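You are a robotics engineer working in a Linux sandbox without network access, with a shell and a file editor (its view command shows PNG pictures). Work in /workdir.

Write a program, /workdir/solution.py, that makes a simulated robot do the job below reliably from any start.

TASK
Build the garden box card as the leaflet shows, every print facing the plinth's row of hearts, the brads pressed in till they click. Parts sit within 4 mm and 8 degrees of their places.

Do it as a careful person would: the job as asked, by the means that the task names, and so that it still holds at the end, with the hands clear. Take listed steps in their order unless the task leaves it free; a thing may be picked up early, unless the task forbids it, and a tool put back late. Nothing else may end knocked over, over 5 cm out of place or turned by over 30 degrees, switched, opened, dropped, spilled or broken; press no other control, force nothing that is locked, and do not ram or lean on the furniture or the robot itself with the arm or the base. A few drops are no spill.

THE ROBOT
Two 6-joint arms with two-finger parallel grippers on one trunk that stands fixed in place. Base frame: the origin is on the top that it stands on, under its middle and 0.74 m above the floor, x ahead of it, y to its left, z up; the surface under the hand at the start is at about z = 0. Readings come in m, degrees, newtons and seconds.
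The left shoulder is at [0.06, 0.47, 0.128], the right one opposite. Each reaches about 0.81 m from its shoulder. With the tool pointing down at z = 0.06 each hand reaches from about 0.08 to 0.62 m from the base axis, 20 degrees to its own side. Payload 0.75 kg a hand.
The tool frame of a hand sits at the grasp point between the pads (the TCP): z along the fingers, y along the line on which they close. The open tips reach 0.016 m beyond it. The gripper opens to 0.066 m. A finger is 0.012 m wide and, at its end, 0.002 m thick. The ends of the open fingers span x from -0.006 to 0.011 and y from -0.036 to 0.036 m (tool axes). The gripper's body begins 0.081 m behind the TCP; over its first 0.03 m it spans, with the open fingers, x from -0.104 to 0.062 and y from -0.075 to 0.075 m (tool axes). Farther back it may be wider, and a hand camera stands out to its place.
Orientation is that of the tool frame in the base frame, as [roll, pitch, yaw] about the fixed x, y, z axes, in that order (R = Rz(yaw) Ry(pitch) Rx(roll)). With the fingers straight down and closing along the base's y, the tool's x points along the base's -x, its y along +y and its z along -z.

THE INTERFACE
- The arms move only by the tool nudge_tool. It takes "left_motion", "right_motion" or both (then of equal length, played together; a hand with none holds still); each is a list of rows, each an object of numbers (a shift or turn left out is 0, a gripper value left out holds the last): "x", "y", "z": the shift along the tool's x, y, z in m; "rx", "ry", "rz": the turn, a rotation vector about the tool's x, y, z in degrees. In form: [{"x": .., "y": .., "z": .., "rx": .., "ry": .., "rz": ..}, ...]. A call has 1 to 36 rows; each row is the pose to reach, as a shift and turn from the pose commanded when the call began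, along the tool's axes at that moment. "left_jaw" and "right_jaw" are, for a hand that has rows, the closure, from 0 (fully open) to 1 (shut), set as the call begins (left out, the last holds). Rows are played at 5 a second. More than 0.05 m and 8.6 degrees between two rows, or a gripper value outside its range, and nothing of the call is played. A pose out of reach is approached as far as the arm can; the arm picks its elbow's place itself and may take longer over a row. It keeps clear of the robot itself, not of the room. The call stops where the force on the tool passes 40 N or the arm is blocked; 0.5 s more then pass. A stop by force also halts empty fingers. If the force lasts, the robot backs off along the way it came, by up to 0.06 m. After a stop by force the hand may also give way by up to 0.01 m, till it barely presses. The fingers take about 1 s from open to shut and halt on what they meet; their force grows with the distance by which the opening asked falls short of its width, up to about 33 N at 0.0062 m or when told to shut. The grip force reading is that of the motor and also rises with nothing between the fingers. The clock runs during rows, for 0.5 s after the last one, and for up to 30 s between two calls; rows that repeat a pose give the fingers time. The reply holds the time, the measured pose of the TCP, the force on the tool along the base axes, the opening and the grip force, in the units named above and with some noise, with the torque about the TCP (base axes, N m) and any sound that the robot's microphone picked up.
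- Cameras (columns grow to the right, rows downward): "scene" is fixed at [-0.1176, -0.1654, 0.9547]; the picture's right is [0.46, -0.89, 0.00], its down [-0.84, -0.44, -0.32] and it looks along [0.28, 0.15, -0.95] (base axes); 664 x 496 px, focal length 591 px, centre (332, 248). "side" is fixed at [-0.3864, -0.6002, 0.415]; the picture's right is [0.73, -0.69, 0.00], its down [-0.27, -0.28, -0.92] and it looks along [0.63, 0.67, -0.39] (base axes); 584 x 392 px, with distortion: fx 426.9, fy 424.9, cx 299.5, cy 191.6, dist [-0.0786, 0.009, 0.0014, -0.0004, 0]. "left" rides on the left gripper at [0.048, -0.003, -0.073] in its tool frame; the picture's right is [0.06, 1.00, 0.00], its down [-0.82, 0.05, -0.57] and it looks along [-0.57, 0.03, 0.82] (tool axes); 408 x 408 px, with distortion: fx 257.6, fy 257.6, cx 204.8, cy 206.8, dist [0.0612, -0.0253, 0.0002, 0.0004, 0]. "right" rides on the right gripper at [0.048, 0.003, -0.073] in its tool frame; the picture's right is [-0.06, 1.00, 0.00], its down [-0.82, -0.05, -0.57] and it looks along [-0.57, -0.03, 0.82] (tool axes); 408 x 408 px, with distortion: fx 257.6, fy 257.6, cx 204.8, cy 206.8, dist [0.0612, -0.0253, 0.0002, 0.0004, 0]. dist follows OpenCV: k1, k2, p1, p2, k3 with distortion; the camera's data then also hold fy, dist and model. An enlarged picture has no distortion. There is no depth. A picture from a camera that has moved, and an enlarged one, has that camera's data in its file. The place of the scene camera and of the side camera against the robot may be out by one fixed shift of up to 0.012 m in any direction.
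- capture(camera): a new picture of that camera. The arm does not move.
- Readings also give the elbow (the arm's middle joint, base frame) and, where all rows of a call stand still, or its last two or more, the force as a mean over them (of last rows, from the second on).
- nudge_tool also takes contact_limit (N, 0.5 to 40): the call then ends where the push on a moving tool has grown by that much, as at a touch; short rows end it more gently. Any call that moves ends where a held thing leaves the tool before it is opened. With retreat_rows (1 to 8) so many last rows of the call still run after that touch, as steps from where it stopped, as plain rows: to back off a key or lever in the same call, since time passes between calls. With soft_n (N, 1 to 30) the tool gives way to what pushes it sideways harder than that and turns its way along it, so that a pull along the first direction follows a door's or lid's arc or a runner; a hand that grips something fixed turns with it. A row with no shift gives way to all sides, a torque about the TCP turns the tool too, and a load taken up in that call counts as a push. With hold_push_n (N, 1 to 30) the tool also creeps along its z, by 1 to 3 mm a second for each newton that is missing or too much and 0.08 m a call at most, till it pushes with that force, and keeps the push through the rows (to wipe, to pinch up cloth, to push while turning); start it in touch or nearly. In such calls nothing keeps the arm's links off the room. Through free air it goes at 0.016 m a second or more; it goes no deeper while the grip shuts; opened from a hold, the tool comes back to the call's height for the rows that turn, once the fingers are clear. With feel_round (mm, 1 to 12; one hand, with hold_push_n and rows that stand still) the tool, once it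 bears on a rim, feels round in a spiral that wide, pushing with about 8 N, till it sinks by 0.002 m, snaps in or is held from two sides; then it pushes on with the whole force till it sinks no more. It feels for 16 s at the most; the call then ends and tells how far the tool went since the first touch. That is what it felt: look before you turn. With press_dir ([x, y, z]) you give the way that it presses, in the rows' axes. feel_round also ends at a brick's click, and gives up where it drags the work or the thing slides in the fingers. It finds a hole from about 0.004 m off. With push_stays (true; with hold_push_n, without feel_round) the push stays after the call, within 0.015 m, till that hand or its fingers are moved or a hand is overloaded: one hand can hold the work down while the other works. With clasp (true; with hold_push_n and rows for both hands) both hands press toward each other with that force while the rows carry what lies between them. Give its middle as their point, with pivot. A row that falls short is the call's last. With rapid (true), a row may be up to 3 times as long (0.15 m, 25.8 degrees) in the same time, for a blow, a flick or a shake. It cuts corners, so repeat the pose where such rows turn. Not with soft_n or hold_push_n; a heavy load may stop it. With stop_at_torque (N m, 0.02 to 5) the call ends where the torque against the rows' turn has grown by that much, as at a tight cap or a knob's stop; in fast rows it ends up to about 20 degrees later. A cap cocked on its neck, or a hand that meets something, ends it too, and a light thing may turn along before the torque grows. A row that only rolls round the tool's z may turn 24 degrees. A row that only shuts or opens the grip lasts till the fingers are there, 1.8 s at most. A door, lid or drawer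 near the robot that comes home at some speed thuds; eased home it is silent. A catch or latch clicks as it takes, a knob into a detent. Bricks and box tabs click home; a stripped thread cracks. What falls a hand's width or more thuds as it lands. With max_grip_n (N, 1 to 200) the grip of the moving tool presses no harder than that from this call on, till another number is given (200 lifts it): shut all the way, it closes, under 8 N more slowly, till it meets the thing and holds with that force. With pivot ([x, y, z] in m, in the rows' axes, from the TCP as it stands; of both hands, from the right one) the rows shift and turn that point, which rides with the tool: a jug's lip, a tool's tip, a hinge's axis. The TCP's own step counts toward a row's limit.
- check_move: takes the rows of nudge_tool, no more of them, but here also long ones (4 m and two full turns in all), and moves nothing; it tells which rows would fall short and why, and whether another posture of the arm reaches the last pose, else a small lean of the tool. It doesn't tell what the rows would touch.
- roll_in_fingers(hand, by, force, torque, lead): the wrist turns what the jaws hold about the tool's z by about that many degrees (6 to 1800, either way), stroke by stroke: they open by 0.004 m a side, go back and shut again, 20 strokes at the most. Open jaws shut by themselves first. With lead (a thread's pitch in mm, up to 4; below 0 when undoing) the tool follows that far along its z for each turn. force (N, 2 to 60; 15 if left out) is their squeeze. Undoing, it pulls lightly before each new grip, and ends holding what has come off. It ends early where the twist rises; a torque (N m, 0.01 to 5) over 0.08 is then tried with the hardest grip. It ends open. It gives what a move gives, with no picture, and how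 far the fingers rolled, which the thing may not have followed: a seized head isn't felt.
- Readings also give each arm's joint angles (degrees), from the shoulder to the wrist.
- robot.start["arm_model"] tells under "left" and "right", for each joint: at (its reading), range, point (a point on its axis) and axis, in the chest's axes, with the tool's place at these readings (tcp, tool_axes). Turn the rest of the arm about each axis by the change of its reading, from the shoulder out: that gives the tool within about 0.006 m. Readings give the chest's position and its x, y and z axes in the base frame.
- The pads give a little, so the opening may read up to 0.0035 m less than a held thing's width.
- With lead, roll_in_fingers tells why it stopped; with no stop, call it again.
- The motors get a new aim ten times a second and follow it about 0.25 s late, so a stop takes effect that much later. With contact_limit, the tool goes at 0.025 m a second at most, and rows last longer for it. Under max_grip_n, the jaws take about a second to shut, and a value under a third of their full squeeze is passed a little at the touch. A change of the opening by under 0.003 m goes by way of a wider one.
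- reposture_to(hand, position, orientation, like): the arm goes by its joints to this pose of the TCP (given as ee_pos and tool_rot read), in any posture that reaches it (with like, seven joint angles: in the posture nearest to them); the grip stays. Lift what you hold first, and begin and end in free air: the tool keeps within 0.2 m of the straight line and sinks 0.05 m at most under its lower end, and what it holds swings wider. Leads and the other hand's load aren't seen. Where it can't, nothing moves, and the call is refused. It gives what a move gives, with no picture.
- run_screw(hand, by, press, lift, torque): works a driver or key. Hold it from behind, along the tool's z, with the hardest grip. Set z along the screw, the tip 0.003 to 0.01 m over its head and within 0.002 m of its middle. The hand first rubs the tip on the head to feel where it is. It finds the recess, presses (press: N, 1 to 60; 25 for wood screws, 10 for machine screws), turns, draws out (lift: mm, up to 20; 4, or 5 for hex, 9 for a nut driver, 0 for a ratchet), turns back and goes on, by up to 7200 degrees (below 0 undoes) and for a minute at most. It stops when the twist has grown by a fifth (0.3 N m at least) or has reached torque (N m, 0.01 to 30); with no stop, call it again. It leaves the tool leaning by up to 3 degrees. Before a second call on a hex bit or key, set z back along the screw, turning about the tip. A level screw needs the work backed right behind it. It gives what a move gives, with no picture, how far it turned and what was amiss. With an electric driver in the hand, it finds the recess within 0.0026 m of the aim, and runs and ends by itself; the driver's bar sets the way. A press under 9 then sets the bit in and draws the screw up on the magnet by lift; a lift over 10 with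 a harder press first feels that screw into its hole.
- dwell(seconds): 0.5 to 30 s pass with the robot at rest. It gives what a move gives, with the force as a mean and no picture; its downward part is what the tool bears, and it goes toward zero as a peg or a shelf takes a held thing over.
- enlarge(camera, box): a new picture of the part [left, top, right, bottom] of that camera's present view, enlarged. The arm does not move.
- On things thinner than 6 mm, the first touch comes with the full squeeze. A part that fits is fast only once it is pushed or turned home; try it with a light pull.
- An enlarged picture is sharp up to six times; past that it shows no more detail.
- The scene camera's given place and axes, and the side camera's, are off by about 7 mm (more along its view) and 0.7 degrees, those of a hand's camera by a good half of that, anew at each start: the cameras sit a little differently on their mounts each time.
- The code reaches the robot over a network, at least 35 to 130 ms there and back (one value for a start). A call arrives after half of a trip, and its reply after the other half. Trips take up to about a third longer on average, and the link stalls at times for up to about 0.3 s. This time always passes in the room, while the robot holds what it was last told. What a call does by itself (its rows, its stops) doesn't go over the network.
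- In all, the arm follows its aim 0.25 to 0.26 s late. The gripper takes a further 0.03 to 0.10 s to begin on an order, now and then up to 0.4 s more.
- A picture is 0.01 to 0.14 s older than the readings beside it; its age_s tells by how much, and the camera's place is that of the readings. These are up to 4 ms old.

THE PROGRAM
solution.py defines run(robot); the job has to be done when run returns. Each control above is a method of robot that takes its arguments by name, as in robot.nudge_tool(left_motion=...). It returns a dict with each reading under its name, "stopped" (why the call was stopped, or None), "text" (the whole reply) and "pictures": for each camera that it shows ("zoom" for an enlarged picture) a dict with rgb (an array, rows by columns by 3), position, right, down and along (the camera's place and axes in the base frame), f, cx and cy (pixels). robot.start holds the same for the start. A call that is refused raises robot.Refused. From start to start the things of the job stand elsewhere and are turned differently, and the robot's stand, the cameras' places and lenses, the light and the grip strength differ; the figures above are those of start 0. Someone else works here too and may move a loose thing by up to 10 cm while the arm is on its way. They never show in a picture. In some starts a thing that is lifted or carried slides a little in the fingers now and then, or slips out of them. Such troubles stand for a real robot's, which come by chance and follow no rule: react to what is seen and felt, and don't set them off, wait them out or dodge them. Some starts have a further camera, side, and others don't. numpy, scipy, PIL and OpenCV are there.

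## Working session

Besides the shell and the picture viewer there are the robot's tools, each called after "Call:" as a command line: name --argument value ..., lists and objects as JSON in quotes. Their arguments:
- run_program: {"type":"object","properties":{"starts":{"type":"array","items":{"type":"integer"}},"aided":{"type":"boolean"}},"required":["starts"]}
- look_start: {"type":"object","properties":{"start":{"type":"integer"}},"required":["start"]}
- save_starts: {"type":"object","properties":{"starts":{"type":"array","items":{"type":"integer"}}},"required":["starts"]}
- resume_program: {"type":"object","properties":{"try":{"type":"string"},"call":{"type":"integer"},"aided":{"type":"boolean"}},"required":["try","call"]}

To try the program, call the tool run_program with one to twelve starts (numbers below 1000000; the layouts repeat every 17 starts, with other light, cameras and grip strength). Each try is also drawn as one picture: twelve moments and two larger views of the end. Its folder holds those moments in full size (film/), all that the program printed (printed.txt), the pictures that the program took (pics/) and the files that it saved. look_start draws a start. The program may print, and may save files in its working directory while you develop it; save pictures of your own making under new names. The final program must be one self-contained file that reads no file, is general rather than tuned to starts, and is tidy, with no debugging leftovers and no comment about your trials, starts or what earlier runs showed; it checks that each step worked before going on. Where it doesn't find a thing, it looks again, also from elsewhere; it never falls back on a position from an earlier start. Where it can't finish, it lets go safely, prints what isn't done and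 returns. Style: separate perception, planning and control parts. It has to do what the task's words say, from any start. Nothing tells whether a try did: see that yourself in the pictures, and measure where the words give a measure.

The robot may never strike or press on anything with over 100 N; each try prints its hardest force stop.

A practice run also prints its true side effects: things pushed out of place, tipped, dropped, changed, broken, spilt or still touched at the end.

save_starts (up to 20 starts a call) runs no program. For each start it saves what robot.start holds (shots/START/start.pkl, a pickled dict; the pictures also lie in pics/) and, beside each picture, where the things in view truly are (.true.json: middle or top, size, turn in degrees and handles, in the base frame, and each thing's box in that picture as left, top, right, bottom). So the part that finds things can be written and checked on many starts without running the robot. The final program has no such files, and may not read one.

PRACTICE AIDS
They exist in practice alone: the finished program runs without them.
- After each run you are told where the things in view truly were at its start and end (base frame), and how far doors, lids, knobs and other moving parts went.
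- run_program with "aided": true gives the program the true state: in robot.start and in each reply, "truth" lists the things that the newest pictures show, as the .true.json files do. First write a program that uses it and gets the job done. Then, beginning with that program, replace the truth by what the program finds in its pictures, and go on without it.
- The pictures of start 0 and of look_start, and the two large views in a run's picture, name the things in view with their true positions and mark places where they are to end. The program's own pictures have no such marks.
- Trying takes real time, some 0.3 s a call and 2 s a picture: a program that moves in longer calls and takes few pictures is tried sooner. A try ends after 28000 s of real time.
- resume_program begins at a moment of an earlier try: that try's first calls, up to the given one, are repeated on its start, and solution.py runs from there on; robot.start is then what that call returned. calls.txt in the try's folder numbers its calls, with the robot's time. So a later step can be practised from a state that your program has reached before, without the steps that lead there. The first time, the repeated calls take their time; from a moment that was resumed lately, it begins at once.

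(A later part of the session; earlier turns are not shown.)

```bash
cd /workdir; ls; ls src; wc -l src/*; cat src/a_geometry.py src/b_models.py
```

```text
arm1.py
body.py
body_probe1.py
fit0.py
kin.py
lg.py
lib0.py
mk1.sh
off.py
pics
plot.py
runs
sheet.py
shots
solution.py
src
start0
t1.py
t10.py
t11.py
t12.py
t13.py
t14.py
t2.py
t3.py
t4.py
t5.py
t6.py
t7.py
t8.py
t9.py
u.py
v
a_geometry.py
b_models.py
c_perception.py
d_world.py
e_kin.py
f_plan.py
g_control.py
  102 src/a_geometry.py
  235 src/b_models.py
  309 src/c_perception.py
  133 src/d_world.py
   59 src/e_kin.py
  207 src/f_plan.py
  135 src/g_control.py
 1180 total
"""Builds the garden box card with two arms.

One hand carries a part while the other one watches it with its camera. Every picture is matched
against edge models of the things, which keeps one joint estimate of their poses and of the arms'
errors. The file has five parts: geometry, models, perception, planning and control, and the job.
Lengths are in metres and angles in radians, unless a name or a comment says otherwise.
"""
import itertools

import cv2
import numpy as np
from scipy.ndimage import gaussian_filter1d
from scipy.sparse.csgraph import dijkstra
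from scipy.spatial.transform import Rotation

# ======================================================================================
# Geometry
# ======================================================================================

MM = 1e-3
DEG = np.pi / 180
UP = np.array([0.0, 0.0, 1.0])
inv = np.linalg.inv
norm = np.linalg.norm


class Trouble(Exception):
    """A step cannot be done."""


class Unreachable(Trouble):
    """No allowed posture of the arm gives a pose."""


def unit(vectors):
    return vectors / np.maximum(norm(vectors, axis=-1, keepdims=True), 1e-12)


def rotation(vector):
    return cv2.Rodrigues(np.asarray(vector, float))[0]


def rotation_vector(matrix):
    return Rotation.from_matrix(matrix).as_rotvec()


def rigid(turn=np.eye(3), place=(0, 0, 0)):
    pose = np.eye(4)
    pose[:3, :3], pose[:3, 3] = turn, place
    return pose


def shift(x=0.0, y=0.0, z=0.0):
    return rigid(place=(x, y, z))


def turn(x=0.0, y=0.0, z=0.0):
    return rigid(rotation((x, y, z)))


def flat(x, y, z, yaw):
    return rigid(rotation((0, 0, yaw)), (x, y, z))


def twist_pose(twist):
    return rigid(rotation(twist[3:]), twist[:3])


def pose_twist(pose):
    return np.r_[pose[:3, 3], rotation_vector(pose[:3, :3])]


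def apply(pose, points):
    return np.asarray(points, float) @ pose[:3, :3].T + pose[:3, 3]


def raised(pose, height):
    return shift(z=height) @ pose


def at_height(pose, height):
    return raised(pose, height - pose[2, 3])


def heading(pose):
    return np.arctan2(pose[1, 0], pose[0, 0])


def wrap(angle):
    return (angle + np.pi) % (2 * np.pi) - np.pi


def angle_about(axis, a, b):
    return np.arctan2(axis @ np.cross(a, b), a @ b - (a @ axis) * (b @ axis))


def between(a, b, part):
    """The pose that lies the given part of the way from a to b."""
    swing = rotation(rotation_vector(a[:3, :3].T @ b[:3, :3]) * part)
    return rigid(a[:3, :3] @ swing, a[:3, 3] + (b[:3, 3] - a[:3, 3]) * part)


# ======================================================================================
# Models of the things (sizes in millimetres)
# ======================================================================================

BOARD_TOP = 18 * MM      # height of the plinth and of both racks
TAB_DEPTH = 14 * MM
MAX_GAP = 66 * MM        # of the fingers
TIP = 17.4 * MM          # how far the shut fingertips reach beyond the grasp point


def rectangle(x, y, width, height):
    return np.array([(-1, -1), (1, -1), (1, 1), (-1, 1)]) * (width / 2, height / 2) + (x, y)


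def oval(x, y, a, b=None, start=0, end=360):
    angles = np.linspace(start, end, max(9, int(a * abs(end - start) / 120))) * DEG
    return np.c_[x + a * np.cos(angles), y + (b or a) * np.sin(angles)]


def mirrored(right_half):
    half = np.array(right_half, float)
    return np.r_[half, half[::-1] * (-1, 1)]


def along_outline(outline, spacing):
    """Evenly spread points on a closed counter-clockwise outline, with their outward normals."""
    corners = np.r_[outline, outline[:1]]
    sides = np.diff(corners, axis=0)
    lengths = norm(sides, axis=1)
    ends = np.r_[0, np.cumsum(lengths)]
    count = max(4, int(round(ends[-1] / spacing)))
    spots = (np.arange(count) + 0.5) * ends[-1] / count
    side = np.searchsorted(ends, spots) - 1
    tangents = unit(sides[side])
    return corners[side] + tangents * (spots - ends[side])[:, None], tangents[:, ::-1] * (1, -1)


class Shape:
    """The edges that a thing shows, and the flat outline in its x-y plane that hides other things.

    An edge point has the directions along and across the edge, the normals of the two faces that
    meet there, and a flag that tells whether the picture gets darker across it.
    """

    def __init__(self, outline=None, below=0.0, above=0.0):
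        self.outline = None if outline is None else np.array(outline, float) * MM
        self.heights = np.array([-below, above]) * MM
        self.rows = np.zeros((0, 16))

    def add(self, points, along, across, face, side, dark=False):
        points = np.multiply(points, MM)
        columns = [np.broadcast_to(v, points.shape) for v in (points, along, across, face, side)]
        self.rows = np.r_[self.rows, np.c_[np.hstack(columns), np.full(len(points), dark)]]
        return self

    def add_rim(self, outline, z, facing=1, spacing=3.0, hole=False, face_slope=0.0, side_slope=0.0):
        points, normals = along_outline(outline, spacing)
        across = np.c_[normals, np.zeros(len(points))] * (-1 if hole else 1)
        return self.add(np.c_[points, np.full(len(points), z)], np.cross(UP, across), across,
                        UP * facing + face_slope * across, across + side_slope * UP * facing, hole)

    def add_line(self, start, end, normal, spacing=3.0, dark=False):
        """A straight edge that is seen from the side of `normal`; across is to its left from there."""
        step = np.subtract(end, start)
        count = max(2, int(norm(step) / spacing))
        points = start + step * (np.arange(count)[:, None] + 0.5) / count
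        return self.add(points, unit(step), unit(np.cross(normal, step)), normal, normal, dark)

    def bounds(self):
        return np.r_[self.outline.min(0), self.heights[0]], np.r_[self.outline.max(0), self.heights[1]]

    def corners(self):
        return np.array(list(itertools.product(*np.transpose(self.bounds()))))


class Card(Shape):
    """A card, 2 mm thick. Its origin is the middle of the line above its tab; z leaves the print."""

    def __init__(self, tab, body, plain_tab=True):
        half = tab / 2
        foot = [(-half, 0), (-half, -11), (2 - half, -14), (half - 2, -14), (half, -11), (half, 0)]
        outline = np.r_[foot, body]
        super().__init__(outline, 1, 1)
        self.tab = tab
        spacing = 2.0 if tab < 20 else 3.5
        for facing in (1, -1):
            self.add_rim(outline, facing, facing, spacing)
        if plain_tab:
            self.add_line((-half, 0, 1), (half, 0, 1), UP, spacing)


def stalk(stem, head):
    """A cut-out: flared foot, stem and head. The head's right half is given from the stem up."""
    return Card(12, mirrored(np.r_[[(10, 0), (stem, 5.3)], head]))


def round_head(stem, height, radius):
    return stalk(stem, oval(0, height, radius, start=-np.degrees(np.arccos(stem / radius)), end=88))


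def wall_card():
    card = Card(92, mirrored([(58, 0), (58, 40), (28, 108), (14, 108), (14, 112.5), (11, 116)]))
    for row, column, facing in itertools.product(range(0, 16, 3), range(-3, 4), (1, -1)):
        x, y = column * 12, 8 + row * 6
        if (row + column) % 2 == 0 and abs(x) < 54 - max(0, y - 40) * 0.44:
            card.add_rim(oval(x, y, 1.7, start=-22.5, end=337.5), facing, facing, 2.7, side_slope=99)
    return card


CARDS = {
    "sky": Card(100, mirrored([(66, 0), (66, 104)]), plain_tab=False),
    "tree": round_head(5, 66, 21),
    "cloud": stalk(3.5, np.r_[[(3.5, 66.3)], oval(10, 74.5, 8, start=-90, end=80), oval(0, 78, 11, start=28, end=88)]),
    "sun": round_head(3.5, 80, 17),
    "hill": Card(88, np.r_[[(66, 0)], oval(31, 0, 46, 50, 40.5, 139.5), oval(-30, 0, 44, 40, 54, 145), [(-66, 0)]]),
    "pink flower": round_head(3.5, 42.5, 13.5),
    "orange flower": round_head(3.5, 48.5, 13.5),
    "butterfly": stalk(3.5, np.r_[oval(5.5, 50.5, 5.5, start=-110, end=30), oval(7.5, 59.5, 7.5, start=-50, end=165)]),
    "red flower": round_head(3.5, 38.5, 13.5),
    "meadow": Card(76, mirrored(np.r_[[(66, 0)], oval(44, -16, 42, start=58.5, end=119),
                                      oval(0, -7, 36, start=49.5, end=88)])),
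    "banner": Card(64, mirrored([(52, 0), (56, 9), (52, 18)]), plain_tab=False),
    "right wall": wall_card(),
    "left wall": wall_card(),
}


def seat(x, y, yaw=0, height=0):
    """The pose of an upright card on a board."""
    return flat(x * MM, y * MM, height * MM, yaw * DEG) @ turn(x=90 * DEG)


# The leaflet's steps in their order. The hearts are on the plinth's -y side.
PLINTH_SEATS = {
    "sky": seat(0, 55),
    "tree": seat(-44, 33), "cloud": seat(0, 33), "sun": seat(44, 33),
    "hill": seat(0, 11),
    "pink flower": seat(-51, -11), "orange flower": seat(-17, -11),
    "butterfly": seat(17, -11), "red flower": seat(51, -11),
    "meadow": seat(0, -33),
    "banner": seat(0, -55),
    "right wall": seat(74, 0, 90), "left wall": seat(-74, 0, -90),
}
RACK_SEATS = {
    "left": {"banner": seat(0, -105, 0, 2), "meadow": seat(0, -63, 0, 2), "hill": seat(0, -21, 0, 2),
             "sky": seat(0, 21, 0, 2), "right wall": seat(0, 63, 0, 2), "left wall": seat(0, 105, 0, 2)},
    "right": {"red flower": seat(-78, 50, 0, 2), "butterfly": seat(-26, 50, 0, 2),
              "pink flower": seat(26, 50, 0, 2), "orange flower": seat(78, 50, 0, 2),
              "sun": seat(-70, 104, 0, 2), "tree": seat(0, 104, 0, 2), "cloud": seat(70, 104, 0, 2)},
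}
ROOF_ON_RACK = shift(0, -36 * MM, 13 * MM)
ROOF_ON_WALLS = shift(z=111 * MM)
BRAD_HOLES = (-45 * MM, 0.0, 45 * MM)


def slot_outline(name, pose, margin):
    """The outline of a card's slot on its board, the given margin wider than the tab all round."""
    box = rectangle(0, 0, CARDS[name].tab + 2 * margin, 2 + 2 * margin)
    return box @ rotation((0, 0, heading(pose)))[:2, :2].T + pose[:2, 3] / MM


def board(width, depth, thickness=18, spacing=5):
    outline = rectangle(0, 0, width, depth)
    return Shape(outline, thickness).add_rim(outline, 0, spacing=spacing)


def plinth_shape(taken=()):
    shape = board(164, 136)
    for name, pose in PLINTH_SEATS.items():
        if name not in taken:
            shape.add_rim(slot_outline(name, pose, 1.3), 0, hole=True, side_slope=0.7)
            shape.add_rim(slot_outline(name, pose, 0.3), -1.5, hole=True, face_slope=1.5, spacing=4)
    return shape


def rack_shape(side, taken):
    shape = board(160, 256) if side == "left" else board(216, 264)
    for name, pose in RACK_SEATS[side].items():
        if name not in taken:
            shape.add_rim(slot_outline(name, pose, 0.5), 0, hole=True)
    if side == "right":
        for x in (-60, 0, 60):
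            shape.add_rim(rectangle(x, -105, 5, 5), 0, hole=True, spacing=2.5)
    return shape


def roof_shape():
    shape = board(168, 52, 3, 4)
    for x in (-74, 74):
        shape.add_rim(rectangle(x, 0, 4, 29.4), 0, hole=True, spacing=2.5)
    for x in BRAD_HOLES:
        shape.add_rim(rectangle(x / MM, 0, 4.4, 4.4), 0, hole=True, spacing=2.2)
    return shape


def leaflet_shape():
    return board(420, 298, 4, 10)


def finger_corners(gap, sign, back):
    """The corners of one finger's cross-section, `back` mm behind its tip, in the tool frame."""
    inner, outer = gap / MM / 2 + 0.073 * back, gap / MM / 2 + min(1.2 + 0.425 * back + 0.002 * back ** 2, 27)
    flare = 0.0022 * min(back, 62) ** 2
    near, far = 8.1 + 0.18 * min(back, 62) + flare, -1.8 - 0.28 * min(back, 62) - flare
    return np.array([(x, sign * y, TIP / MM - back)
                     for x, y in ((near, outer), (near, inner), (far, inner), (far, outer))])


def fingertips_shape(gap):
    """The outlines of the open fingertips as the hand's own camera sees them."""
    shape = Shape()
    for sign in (1, -1):
        half, z = gap / MM / 2, TIP / MM
        corners = [(12.65, sign * (half + 10.5), z - 22), (8.1, sign * (half + 1.16), z), None,
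                   (8.1, sign * half, z), (-1.83, sign * half, z), (-8.63, sign * (half + 1.6), z - 22)]
        for a, b in zip(corners, corners[1:]):
            if a and b:
                shape.add_line(*((b, a) if sign > 0 else (a, b)), unit(np.array([0.5, 0, -1])), 1.5, dark=True)
    return shape


def block(xs, ys, zs):
    return np.array(list(itertools.product(xs, ys, zs)), float)


def hand_hulls(gap):
    """Convex pieces of a hand in its tool frame: two fingers, rail, camera, bracket and wrist."""
    fingers = [np.vstack([finger_corners(gap, sign, back) for back in (0, 50, 62, 86)]) for sign in (1, -1)]
    bracket = np.array([(x, y, z) for x, z in ((-30, -108), (-30, -130), (-75, -133), (-110, -112), (-100, -84))
                        for y in (-24, 24)], float)
    pieces = fingers + [block((-30, 24), (-77, 77), (-67, -92)), block((22, 64), (-10, 10), (-68, -90)), bracket,
                        block((-36, 24), (-32, 32), (-92, -200))]
    return [piece * MM for piece in pieces]
```

```bash
cd /workdir; cat src/c_perception.py src/d_world.py
```

```text
# ======================================================================================
# Perception
# ======================================================================================


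def spread(mm, degrees):
    """Standard deviations of a pose along and about its own axes."""
    return np.r_[np.broadcast_to(mm, 3) * MM, np.broadcast_to(degrees, 3) * DEG]


class Belief:
    """The joint covariance of everything that is estimated; each frame owns six of its rows."""

    def __init__(self):
        self.frames = []
        self.covariance = np.zeros((0, 0))

    def enrol(self, frame, sigma):
        start = len(self.covariance)
        frame.rows = slice(start, start + 6)
        self.frames.append(frame)
        self.covariance = np.pad(self.covariance, (0, 6))
        self.loosen(frame, sigma)

    def loosen(self, frame, sigma):
        self.covariance[frame.rows, frame.rows] += np.diag(np.square(sigma))

    def forget(self, frame, sigma, keep=0.0):
        self.covariance[frame.rows] *= keep
        self.covariance[:, frame.rows] *= keep
        self.loosen(frame, sigma * np.sqrt(1 - keep ** 2))

    def root(self):
        values, vectors = np.linalg.eigh(self.covariance)
        return (vectors * np.sqrt(np.maximum(values, 0)))[:, values > 1e-13]

    def snapshot(self):
        return self.covariance.copy(), [frame.value.copy() for frame in self.frames]

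    def restore(self, snapshot):
        self.covariance = snapshot[0].copy()
        for frame, value in zip(self.frames, snapshot[1]):
            frame.value = value.copy()

    def correct(self, change):
        for frame in self.frames:
            frame.correct(change[frame.rows])


class Frame:
    """A rigid thing whose pose in its parent (or in the base frame) is estimated."""

    def __init__(self, belief, name, parent, pose, sigma, shape=None):
        self.belief, self.name, self.parent, self.value, self.shape = belief, name, parent, pose, shape
        belief.enrol(self, sigma)

    def attach(self, parent, pose, sigma):
        self.parent, self.value = parent, pose
        self.belief.forget(self, sigma)

    def correct(self, change):
        if change.any():
            self.value = self.value @ twist_pose(change)

    def pose(self):
        return self.parent.pose() @ self.value if self.parent else self.value

    def sensitivity(self):
        """How the frame moves in the base frame (a twist about its origin) with each estimate."""
        result = self.parent.sensitivity() if self.parent else np.zeros((6, len(self.belief.covariance)))
        pose = self.pose()
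        axes = pose[:3, :3]
        result[:, self.rows] = np.block([[axes, np.cross(pose[:3, 3], axes.T).T], [np.zeros((3, 3)), axes]])
        return result


class Joints:
    """The end of an arm's chain; what is estimated is the error of each joint reading."""

    def __init__(self, belief, kinematics):
        self.belief, self.kinematics = belief, kinematics
        self.value = np.zeros(6)
        self.reading = None
        belief.enrol(self, np.array([1.8, 1.2, 1.2, 3.0, 2.0, 3.0]) * DEG)

    def correct(self, change):
        self.value = self.value + change

    def pose(self):
        return self.kinematics.forward(self.reading + self.value)[0]

    def sensitivity(self):
        _, axes, points = self.kinematics.forward(self.reading + self.value)
        result = np.zeros((6, len(self.belief.covariance)))
        result[:, self.rows] = np.c_[np.cross(points, axes), axes].T
        return result


class Picture:
    """An undistorted picture with the frame of the camera that took it."""

    LEVELS = (1.5, 3, 6)     # how many pixels an edge may be off in the maps of each level

    def __init__(self, data, camera):
        self.rgb, self.camera = data["rgb"], camera
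        self.focal, self.centre = data["f"], np.array([data["cx"], data["cy"]]) - 0.5
        self.size = np.array(self.rgb.shape[1::-1])
        self.log = np.log(cv2.GaussianBlur(self.rgb.astype(np.float32), (0, 0), 0.8) + 14)
        self.maps = None

    def project(self, points, pose=None):
        local = apply(inv(self.camera.pose() if pose is None else pose), points)
        return local[..., :2] / np.maximum(local[..., 2:], 1e-3) * self.focal + self.centre

    def rays(self, pixels):
        directions = np.c_[(np.atleast_2d(pixels) - self.centre) / self.focal, np.ones(len(np.atleast_2d(pixels)))]
        return unit(directions @ self.camera.pose()[:3, :3].T)

    def on_level(self, pixels, height):
        eye, rays = self.camera.pose()[:3, 3], self.rays(pixels)
        return eye + rays * ((height - eye[2]) / np.minimum(rays[:, 2], -1e-3))[:, None]

    def edge_maps(self):
        """Per level, at half size: 16 maps of edges by the direction in which they darken, 8 of any."""
        if self.maps is None:
            gx, gy = (cv2.Sobel(self.log, -1, i, 1 - i, scale=1 / 8) for i in (1, 0))
            maps = [None] * 24
            for k in range(8):
                c, s = np.cos(k * np.pi / 8), np.sin(k * np.pi / 8)
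                across = c * gx + s * gy
                strength = np.maximum(norm(across, axis=2) - 1.5 * norm(c * gy - s * gx, axis=2) - 0.006, 0)
                strength = (strength / (strength + 0.04)).astype(np.float32)
                darkens = across.sum(2) < 0
                maps[k], maps[k + 8], maps[k + 16] = strength * darkens, strength * ~darkens, strength
            maps = [cv2.GaussianBlur(m, (0, 0), 0.8) for m in maps]
            self.maps = []
            for reach in self.LEVELS:
                disc = cv2.getStructuringElement(cv2.MORPH_ELLIPSE, (2 * int(reach) + 1,) * 2)
                level = np.array([cv2.GaussianBlur(cv2.dilate(m, disc), (0, 0), reach / 2)[::2, ::2] for m in maps])
                level[:, [0, -1]] = level[:, :, [0, -1]] = 0.1
                self.maps.append(level)
        return self.maps

    def edges_across(self, pixels, normals, dark, reach):
        """Offsets and strengths of the colour steps on a short line across each expected edge."""
        offsets = np.arange(-reach, reach + 0.1, 0.5)
        line = pixels[:, None] + offsets[:, None] * normals[:, None]
        sideways = (normals[:, ::-1] * (1, -1))[:, None]
        profile = sum(cv2.remap(self.log, (line + k * sideways).astype(np.float32), None, cv2.INTER_LINEAR,
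                                borderMode=cv2.BORDER_REPLICATE) for k in (-1.5, -0.5, 0.5, 1.5)) / 4
        slope = gaussian_filter1d(profile, 1.0, axis=1, order=1, mode="nearest") * 2
        strength = norm(slope, axis=2) * ~(dark[:, None] & (slope.sum(2) > 0))
        before, here, after = strength[:, :-2], strength[:, 1:-1], strength[:, 2:]
        peak = (here > before) & (here >= after) & (here > 0.018)
        places = offsets[1:-1] + 0.25 * (after - before) / np.maximum(2 * here - before - after, 1e-6) * peak
        return places, peak * here / (here + 0.04)


class Edges:
    """The edge points of some things that a picture should show, and how they move in it."""

    def __init__(self, picture, things, screens, hulls, border=3):
        camera, camera_motion = picture.camera.pose(), picture.camera.sensitivity()
        eye = camera[:3, 3]
        parts = []
        for index, thing in enumerate(things):
            pose, rows = thing.pose(), thing.shape.rows
            points = apply(pose, rows[:, :3])
            tangents, across, face, side = (rows[:, k:k + 3] @ pose[:3, :3].T for k in (3, 6, 9, 12))
            sight = unit(eye - points)
            pixels = picture.project(points, camera)
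            seen = (np.maximum((face * sight).sum(1), (side * sight).sum(1)) > 0.02) \
                & (abs((tangents * sight).sum(1)) < 0.97) & (-sight @ camera[:3, 2] > 0.2) \
                & ((pixels > border) & (pixels < picture.size - 1 - border)).all(1)
            for screen, screen_pose in screens:
                seen[seen] = ~self.behind(screen, screen_pose, eye, points[seen], screen is thing)
            for mask, distance in hulls:
                column, row = np.clip(pixels, 0, picture.size - 1).astype(int).T
                seen &= ~(mask[row, column] & (norm(eye - points, axis=1) > distance))
            points, pixels = points[seen], pixels[seen]
            normals = unit(picture.project(points + 1e-4 * tangents[seen], camera) - pixels)[:, ::-1] * (1, -1)
            outward = picture.project(points + 1e-4 * across[seen], camera) - pixels
            normals[(normals * outward).sum(1) < 0] *= -1
            depth = (points - eye) @ camera[:3, 2]
            slopes = (picture.focal * camera[:3, :2].T - (pixels - picture.centre)[..., None] * camera[:3, 2]) \
                / depth[:, None, None]
            motion = np.concatenate([slopes, np.cross(points[:, None], slopes)], 2) \
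                @ (thing.sensitivity() - camera_motion)
            parts.append((pixels, normals, rows[seen, 15] > 0, motion, np.full(len(points), index)))
        self.pixels, self.normals, self.dark, self.motion, self.owner = (np.concatenate(p) for p in zip(*parts))

    @staticmethod
    def behind(screen, pose, eye, points, own):
        """Which points the flat outline of `screen` hides from the eye."""
        into = inv(pose)
        eye, points = apply(into, eye), apply(into, points)
        crossing = eye[2] * points[:, 2] < 0
        spots = eye[:2] + (points[:, :2] - eye[:2]) * (eye[2] / (eye[2] - points[:, 2] + 1e-12))[:, None]
        outline = screen.shape.outline
        near = crossing & ((spots > outline.min(0) - 2 * MM) & (spots < outline.max(0) + 2 * MM)).all(1)
        near &= abs(points[:, 2]) > 2 * MM if own else abs(points[:, 2]) > 0.3 * MM
        contour = (outline / MM).astype(np.float32)
        near[near] = [cv2.pointPolygonTest(contour, (x, y), True) > -1.5 for x, y in spots[near] / MM]
        return near


class Matcher:
    """Updates the belief by laying the edge models of things on a picture."""

    def __init__(self, belief):
        self.belief = belief
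        self.random = np.random.default_rng(0)

    def surroundings(self, picture, hands):
        screens = [(f, f.pose()) for f in self.belief.frames
                   if getattr(f, "shape", None) and f.shape.outline is not None]
        camera = picture.camera.pose()
        hulls = []
        for hand in hands:
            for piece in hand_hulls(hand.gap)[:2 if picture.camera is hand.camera else None]:
                corners = apply(hand.tool.pose(), piece)
                corners = corners[(corners - camera[:3, 3]) @ camera[:3, 2] > 0.01]
                if len(corners) > 2:
                    mask = np.zeros(picture.size[::-1], np.uint8)
                    hull = cv2.convexHull(picture.project(corners, camera).astype(np.int32))
                    cv2.polylines(cv2.fillConvexPoly(mask, hull, 1), [hull], True, 1, 8)
                    hulls.append((mask > 0, norm(corners - camera[:3, 3], axis=1).min()))
        return screens, hulls

    def scan(self, picture, edges, root, effort=1.0):
        """Tries many likely states and returns the one that puts most edges on edges, with its score."""
        pick = self.random.permutation(len(edges.pixels))[:220]
        motion = edges.motion[pick] @ root
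        _, sizes, modes = np.linalg.svd(motion.reshape(-1, root.shape[1]), full_matrices=False)
        sizes = sizes[:7] / np.sqrt(len(pick))
        modes = modes[:max(1, (sizes > 0.7).sum())]
        sizes = sizes[:len(modes)]
        motion = (motion @ modes.T / 2).astype(np.float32)
        pixels = (edges.pixels[pick] / 2 + 0.5).astype(np.float32)
        bins = np.round(np.arctan2(*edges.normals[pick].T[::-1]) * 8 / np.pi).astype(int) % 16
        bins = np.where(edges.dark[pick], bins, 16 + bins % 8)

        def scores(states, level):
            maps = picture.edge_maps()[level]
            totals = []
            for chunk in np.array_split(states.astype(np.float32), len(states) // 2000 + 1):
                u, v = (np.clip(pixels[:, k] + chunk @ motion[:, k].T, 0, maps.shape[2 - k] - 1).astype(np.int32)
                        for k in (0, 1))
                totals.append(maps[bins, v, u].mean(1))
            return np.concatenate(totals) - 0.006 * np.square(states).sum(1)

        count = int(effort * np.clip(12 * np.prod(np.maximum(sizes / 5, 1)), 600, 24000))
        states = self.random.normal(size=(count, len(modes))) * 1.25
        states[0] = 0
        for level, keep, step in ((2, 60, 5), (2, 40, 3), (1, 25, 2), (1, 12, 1.5), (0, 6, 1), (0, 3, 0.6)):
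            best = states[np.argsort(-scores(states, level))[:keep]]
            jitter = self.random.normal(size=(keep, int(effort * 900 / keep), len(modes))) * np.minimum(step / sizes, 0.5)
            states = np.r_[best, (best[:, None] + jitter).reshape(-1, len(modes))]
        final = scores(states, 0)
        return modes.T @ states[final.argmax()], final.max()

    def match(self, picture, things, hands):
        """Fits the things; returns for each the number of points in view and the share that matched."""
        belief = self.belief
        start, root = belief.snapshot(), belief.root()
        state = np.zeros(root.shape[1])
        screens, hulls = self.surroundings(picture, hands)
        for window in (None, None, 2.5, 1.5, 1.2):
            edges = Edges(picture, things, screens, hulls)
            if len(edges.pixels) < 12:
                belief.restore(start)
                return [(0, 0.0)] * len(things)
            if window is None:
                reach = 0.25 if state.any() else 1.0
                state = state + reach * self.scan(picture, edges, root * reach)[0]
            else:
                places, strengths = picture.edges_across(edges.pixels, edges.normals, edges.dark, 7)
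                motion = (edges.normals[..., None] * edges.motion).sum(1) @ root
                base, each = motion @ state, np.arange(len(motion))
                for _ in range(5):
                    errors = places - (motion @ state - base)[:, None]
                    fitness = strengths * np.exp(-0.5 * np.square(errors / window))
                    choice = fitness.argmax(1)
                    weights = fitness[each, choice] / 1.2 ** 2
                    information = np.eye(len(state)) + motion.T @ (motion * weights[:, None])
                    state = np.linalg.solve(information, motion.T @ (weights * (places[each, choice] + base)))
            belief.restore(start)
            belief.correct(root @ state)
            screens, hulls = self.surroundings(picture, hands)
        belief.covariance = root @ np.linalg.solve(information, root.T)
        hit = ((abs(errors) < 1.3) & (strengths > 0.4)).any(1)
        return [(int(own.sum()), float(hit[own].mean()) if own.any() else 0.0)
                for own in (edges.owner == index for index in range(len(things)))]

    def sweep(self, picture, board, things, hands, yaws):
        """Rates turned copies of a board's pose; returns the best poses, the best one first."""
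        start, root = self.belief.snapshot(), self.belief.root()
        rated = []
        for yaw in yaws:
            board.value = board.value @ turn(z=yaw)
            edges = Edges(picture, things, *self.surroundings(picture, hands))
            if len(edges.pixels) >= 40:
                state, score = self.scan(picture, edges, root, 0.4)
                self.belief.correct(root @ state)
                rated.append((score, board.value))
            self.belief.restore(start)
        return [pose for _, pose in sorted(rated, key=lambda item: -item[0])]


class Hand:
    """What is known of one arm: its joint errors, where its tool and camera are, and its opening."""

    PLAY = spread(0.25, 0.08)      # what the joint errors do not explain; it changes as the arm travels

    def __init__(self, belief, start, side):
        self.side, self.sign = side, 1 if side == "left" else -1
        self.kinematics = Kinematics(start, side)
        self.joints = Joints(belief, self.kinematics)
        self.tool = Frame(belief, side + " hand", self.joints, np.eye(4), self.PLAY)
        mount = inv(self.reported_pose(start)) @ camera_pose(start["pictures"][side])
        self.camera = Frame(belief, side, self.tool, mount, spread((2.5, 3, 4.5), 0.3))
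        self.fingertips = Frame(belief, side + " fingertips", self.tool, np.eye(4), spread(0.2, 0.1))
        self.gap = MAX_GAP
        self.read(start)

    def reported_pose(self, reply):
        axes = Rotation.from_euler("xyz", reply[self.side + "_tool_rot"], degrees=True).as_matrix()
        return rigid(axes, reply[self.side + "_ee_pos"])

    def read(self, reply):
        angles = np.radians(reply[self.side + "_joint angles"])[Kinematics.MOVING]
        angles = self.kinematics.refine(self.reported_pose(reply), angles, 0.8)
        if self.joints.reading is not None:
            keep = np.exp(-max(0.0, norm(angles - self.joints.reading) - 1 * DEG) / (25 * DEG))
            self.tool.value = twist_pose(pose_twist(self.tool.value) * keep)
            self.tool.belief.forget(self.tool, self.PLAY, keep)
        self.joints.reading, self.gap = angles, reply[self.side + "_finger_gap"]

    @property
    def angles(self):
        return self.joints.reading

    def pose(self, angles=None):
        angles = self.angles if angles is None else angles
        return self.kinematics.forward(angles + self.joints.value)[0] @ self.tool.value


def camera_pose(data):
    return rigid(Rotation.from_matrix(np.c_[data["right"], data["down"], data["along"]]).as_matrix(), data["position"])


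class World:
    """The robot's picture of the table. Poses start from a rough idea of the bench and are then seen."""

    SLID = spread((1, 1, 0), (0, 0, 0.5))                   # a board that may have been touched
    MOVED = spread((35, 35, 0), (0, 0, 4))                  # a board that has to be looked for
    STANDING = spread((0.4, 0.2, 0.2), (1.2, 0.2, 0.3))     # a card in a slot

    def __init__(self, start):
        self.belief = belief = Belief()
        self.matcher = Matcher(belief)
        self.hands = {side: Hand(belief, start, side) for side in ("left", "right")}
        self.fixed_cameras = {name: Frame(belief, name, None, camera_pose(data), spread(7, 0.7))
                              for name, data in start["pictures"].items() if name not in self.hands}
        level = spread((0, 0, 0.3), (0.05, 0.05, 0))
        self.plinth = Frame(belief, "plinth", None, flat(0.2, 0.03, BOARD_TOP, -90 * DEG), self.MOVED + level)
        self.racks, self.cards = {}, {}
        for side, y in (("left", 0.27), ("right", -0.25)):
            rack = Frame(belief, side + " rack", None, flat(0.145, y, BOARD_TOP, -90 * DEG), self.MOVED * 0.6 + level)
            self.racks[side] = rack
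            for name, pose in RACK_SEATS[side].items():
                self.cards[name] = Frame(belief, name, rack, pose, self.STANDING, CARDS[name])
        self.roof = Frame(belief, "roof", self.racks["right"], ROOF_ON_RACK, spread((1, 1, 0.3), (0.2, 0.2, 0.5)),
                          roof_shape())
        self.easel = Frame(belief, "easel", None, flat(0.33, 0.03, 0, -90 * DEG), spread((35, 18, 0), (0, 0, 3.5)))
        self.leaflet = Frame(belief, "leaflet", self.easel, turn(x=60 * DEG) @ shift(y=0.149), spread(1, 0.3),
                             leaflet_shape())
        self.update_slots()

    def load(self, parent):
        """The things that stand on a board or are held by a tool."""
        return [f for f in self.belief.frames if getattr(f, "parent", None) is parent
                and f.shape is not None and f.shape.outline is not None]

    def with_load(self, frame):
        return [frame] + [thing for part in self.load(frame) for thing in self.with_load(part)]

    def update_slots(self):
        self.plinth.shape = plinth_shape([thing.name for thing in self.load(self.plinth)])
        for side, rack in self.racks.items():
            rack.shape = rack_shape(side, [thing.name for thing in self.load(rack)])

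    def attach(self, thing, parent, pose, sigma):
        thing.attach(parent, pose, sigma)
        self.update_slots()

    def confirm(self, picture, things, needed=0.6, least=25, hidden=True):
        """Fits the things to the picture and keeps the result if enough of their edges are there.

        Returns the share of matched edge points by name, or None, with the belief left as it was.
        """
        before = self.belief.snapshot()
        offsets = [hand.joints.value.copy() for hand in self.hands.values()]
        results = self.matcher.match(picture, things, self.hands.values() if hidden else [])
        count = sum(points for points, _ in results)
        if count < least or sum(points * share for points, share in results) < needed * count:
            self.belief.restore(before)
            return None
        for hand, offset in zip(self.hands.values(), offsets):
            self.belief.loosen(hand.joints, np.full(6, 0.05 * norm(hand.joints.value - offset)))
        return {thing.name: share if points >= 15 else None for thing, (points, share) in zip(things, results)}

    def track(self, picture, frame, sigma, needed=0.6):
        """Confirms a frame with its load, allowing for a larger move at each further attempt."""
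        before = self.belief.snapshot()
        for factor in (1, 4, 12):
            self.belief.loosen(frame, sigma * factor)
            shares = self.confirm(picture, self.with_load(frame), needed if factor == 1 else max(needed, 0.65))
            if shares:
                return shares
            self.belief.restore(before)
        return None

    def search(self, picture, frame, yaws):
        """Looks for a board in a wide picture, turned by any of the given angles."""
        things, before = self.with_load(frame), self.belief.snapshot()
        best_share, best = 0.0, before
        for pose in self.matcher.sweep(picture, frame, things, self.hands.values(), yaws)[:4]:
            frame.value = pose
            shares = self.confirm(picture, things, 0.62, 80)
            share = np.mean([s for s in shares.values() if s is not None]) if shares else 0.0
            if share > best_share:
                best_share, best = share, self.belief.snapshot()
            self.belief.restore(before)
        self.belief.restore(best)
        return best_share > 0

    def see_fingertips(self, picture, hand):
        hand.fingertips.shape = fingertips_shape(hand.gap)
        return self.confirm(picture, [hand.fingertips], 0.6, hidden=False)
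```

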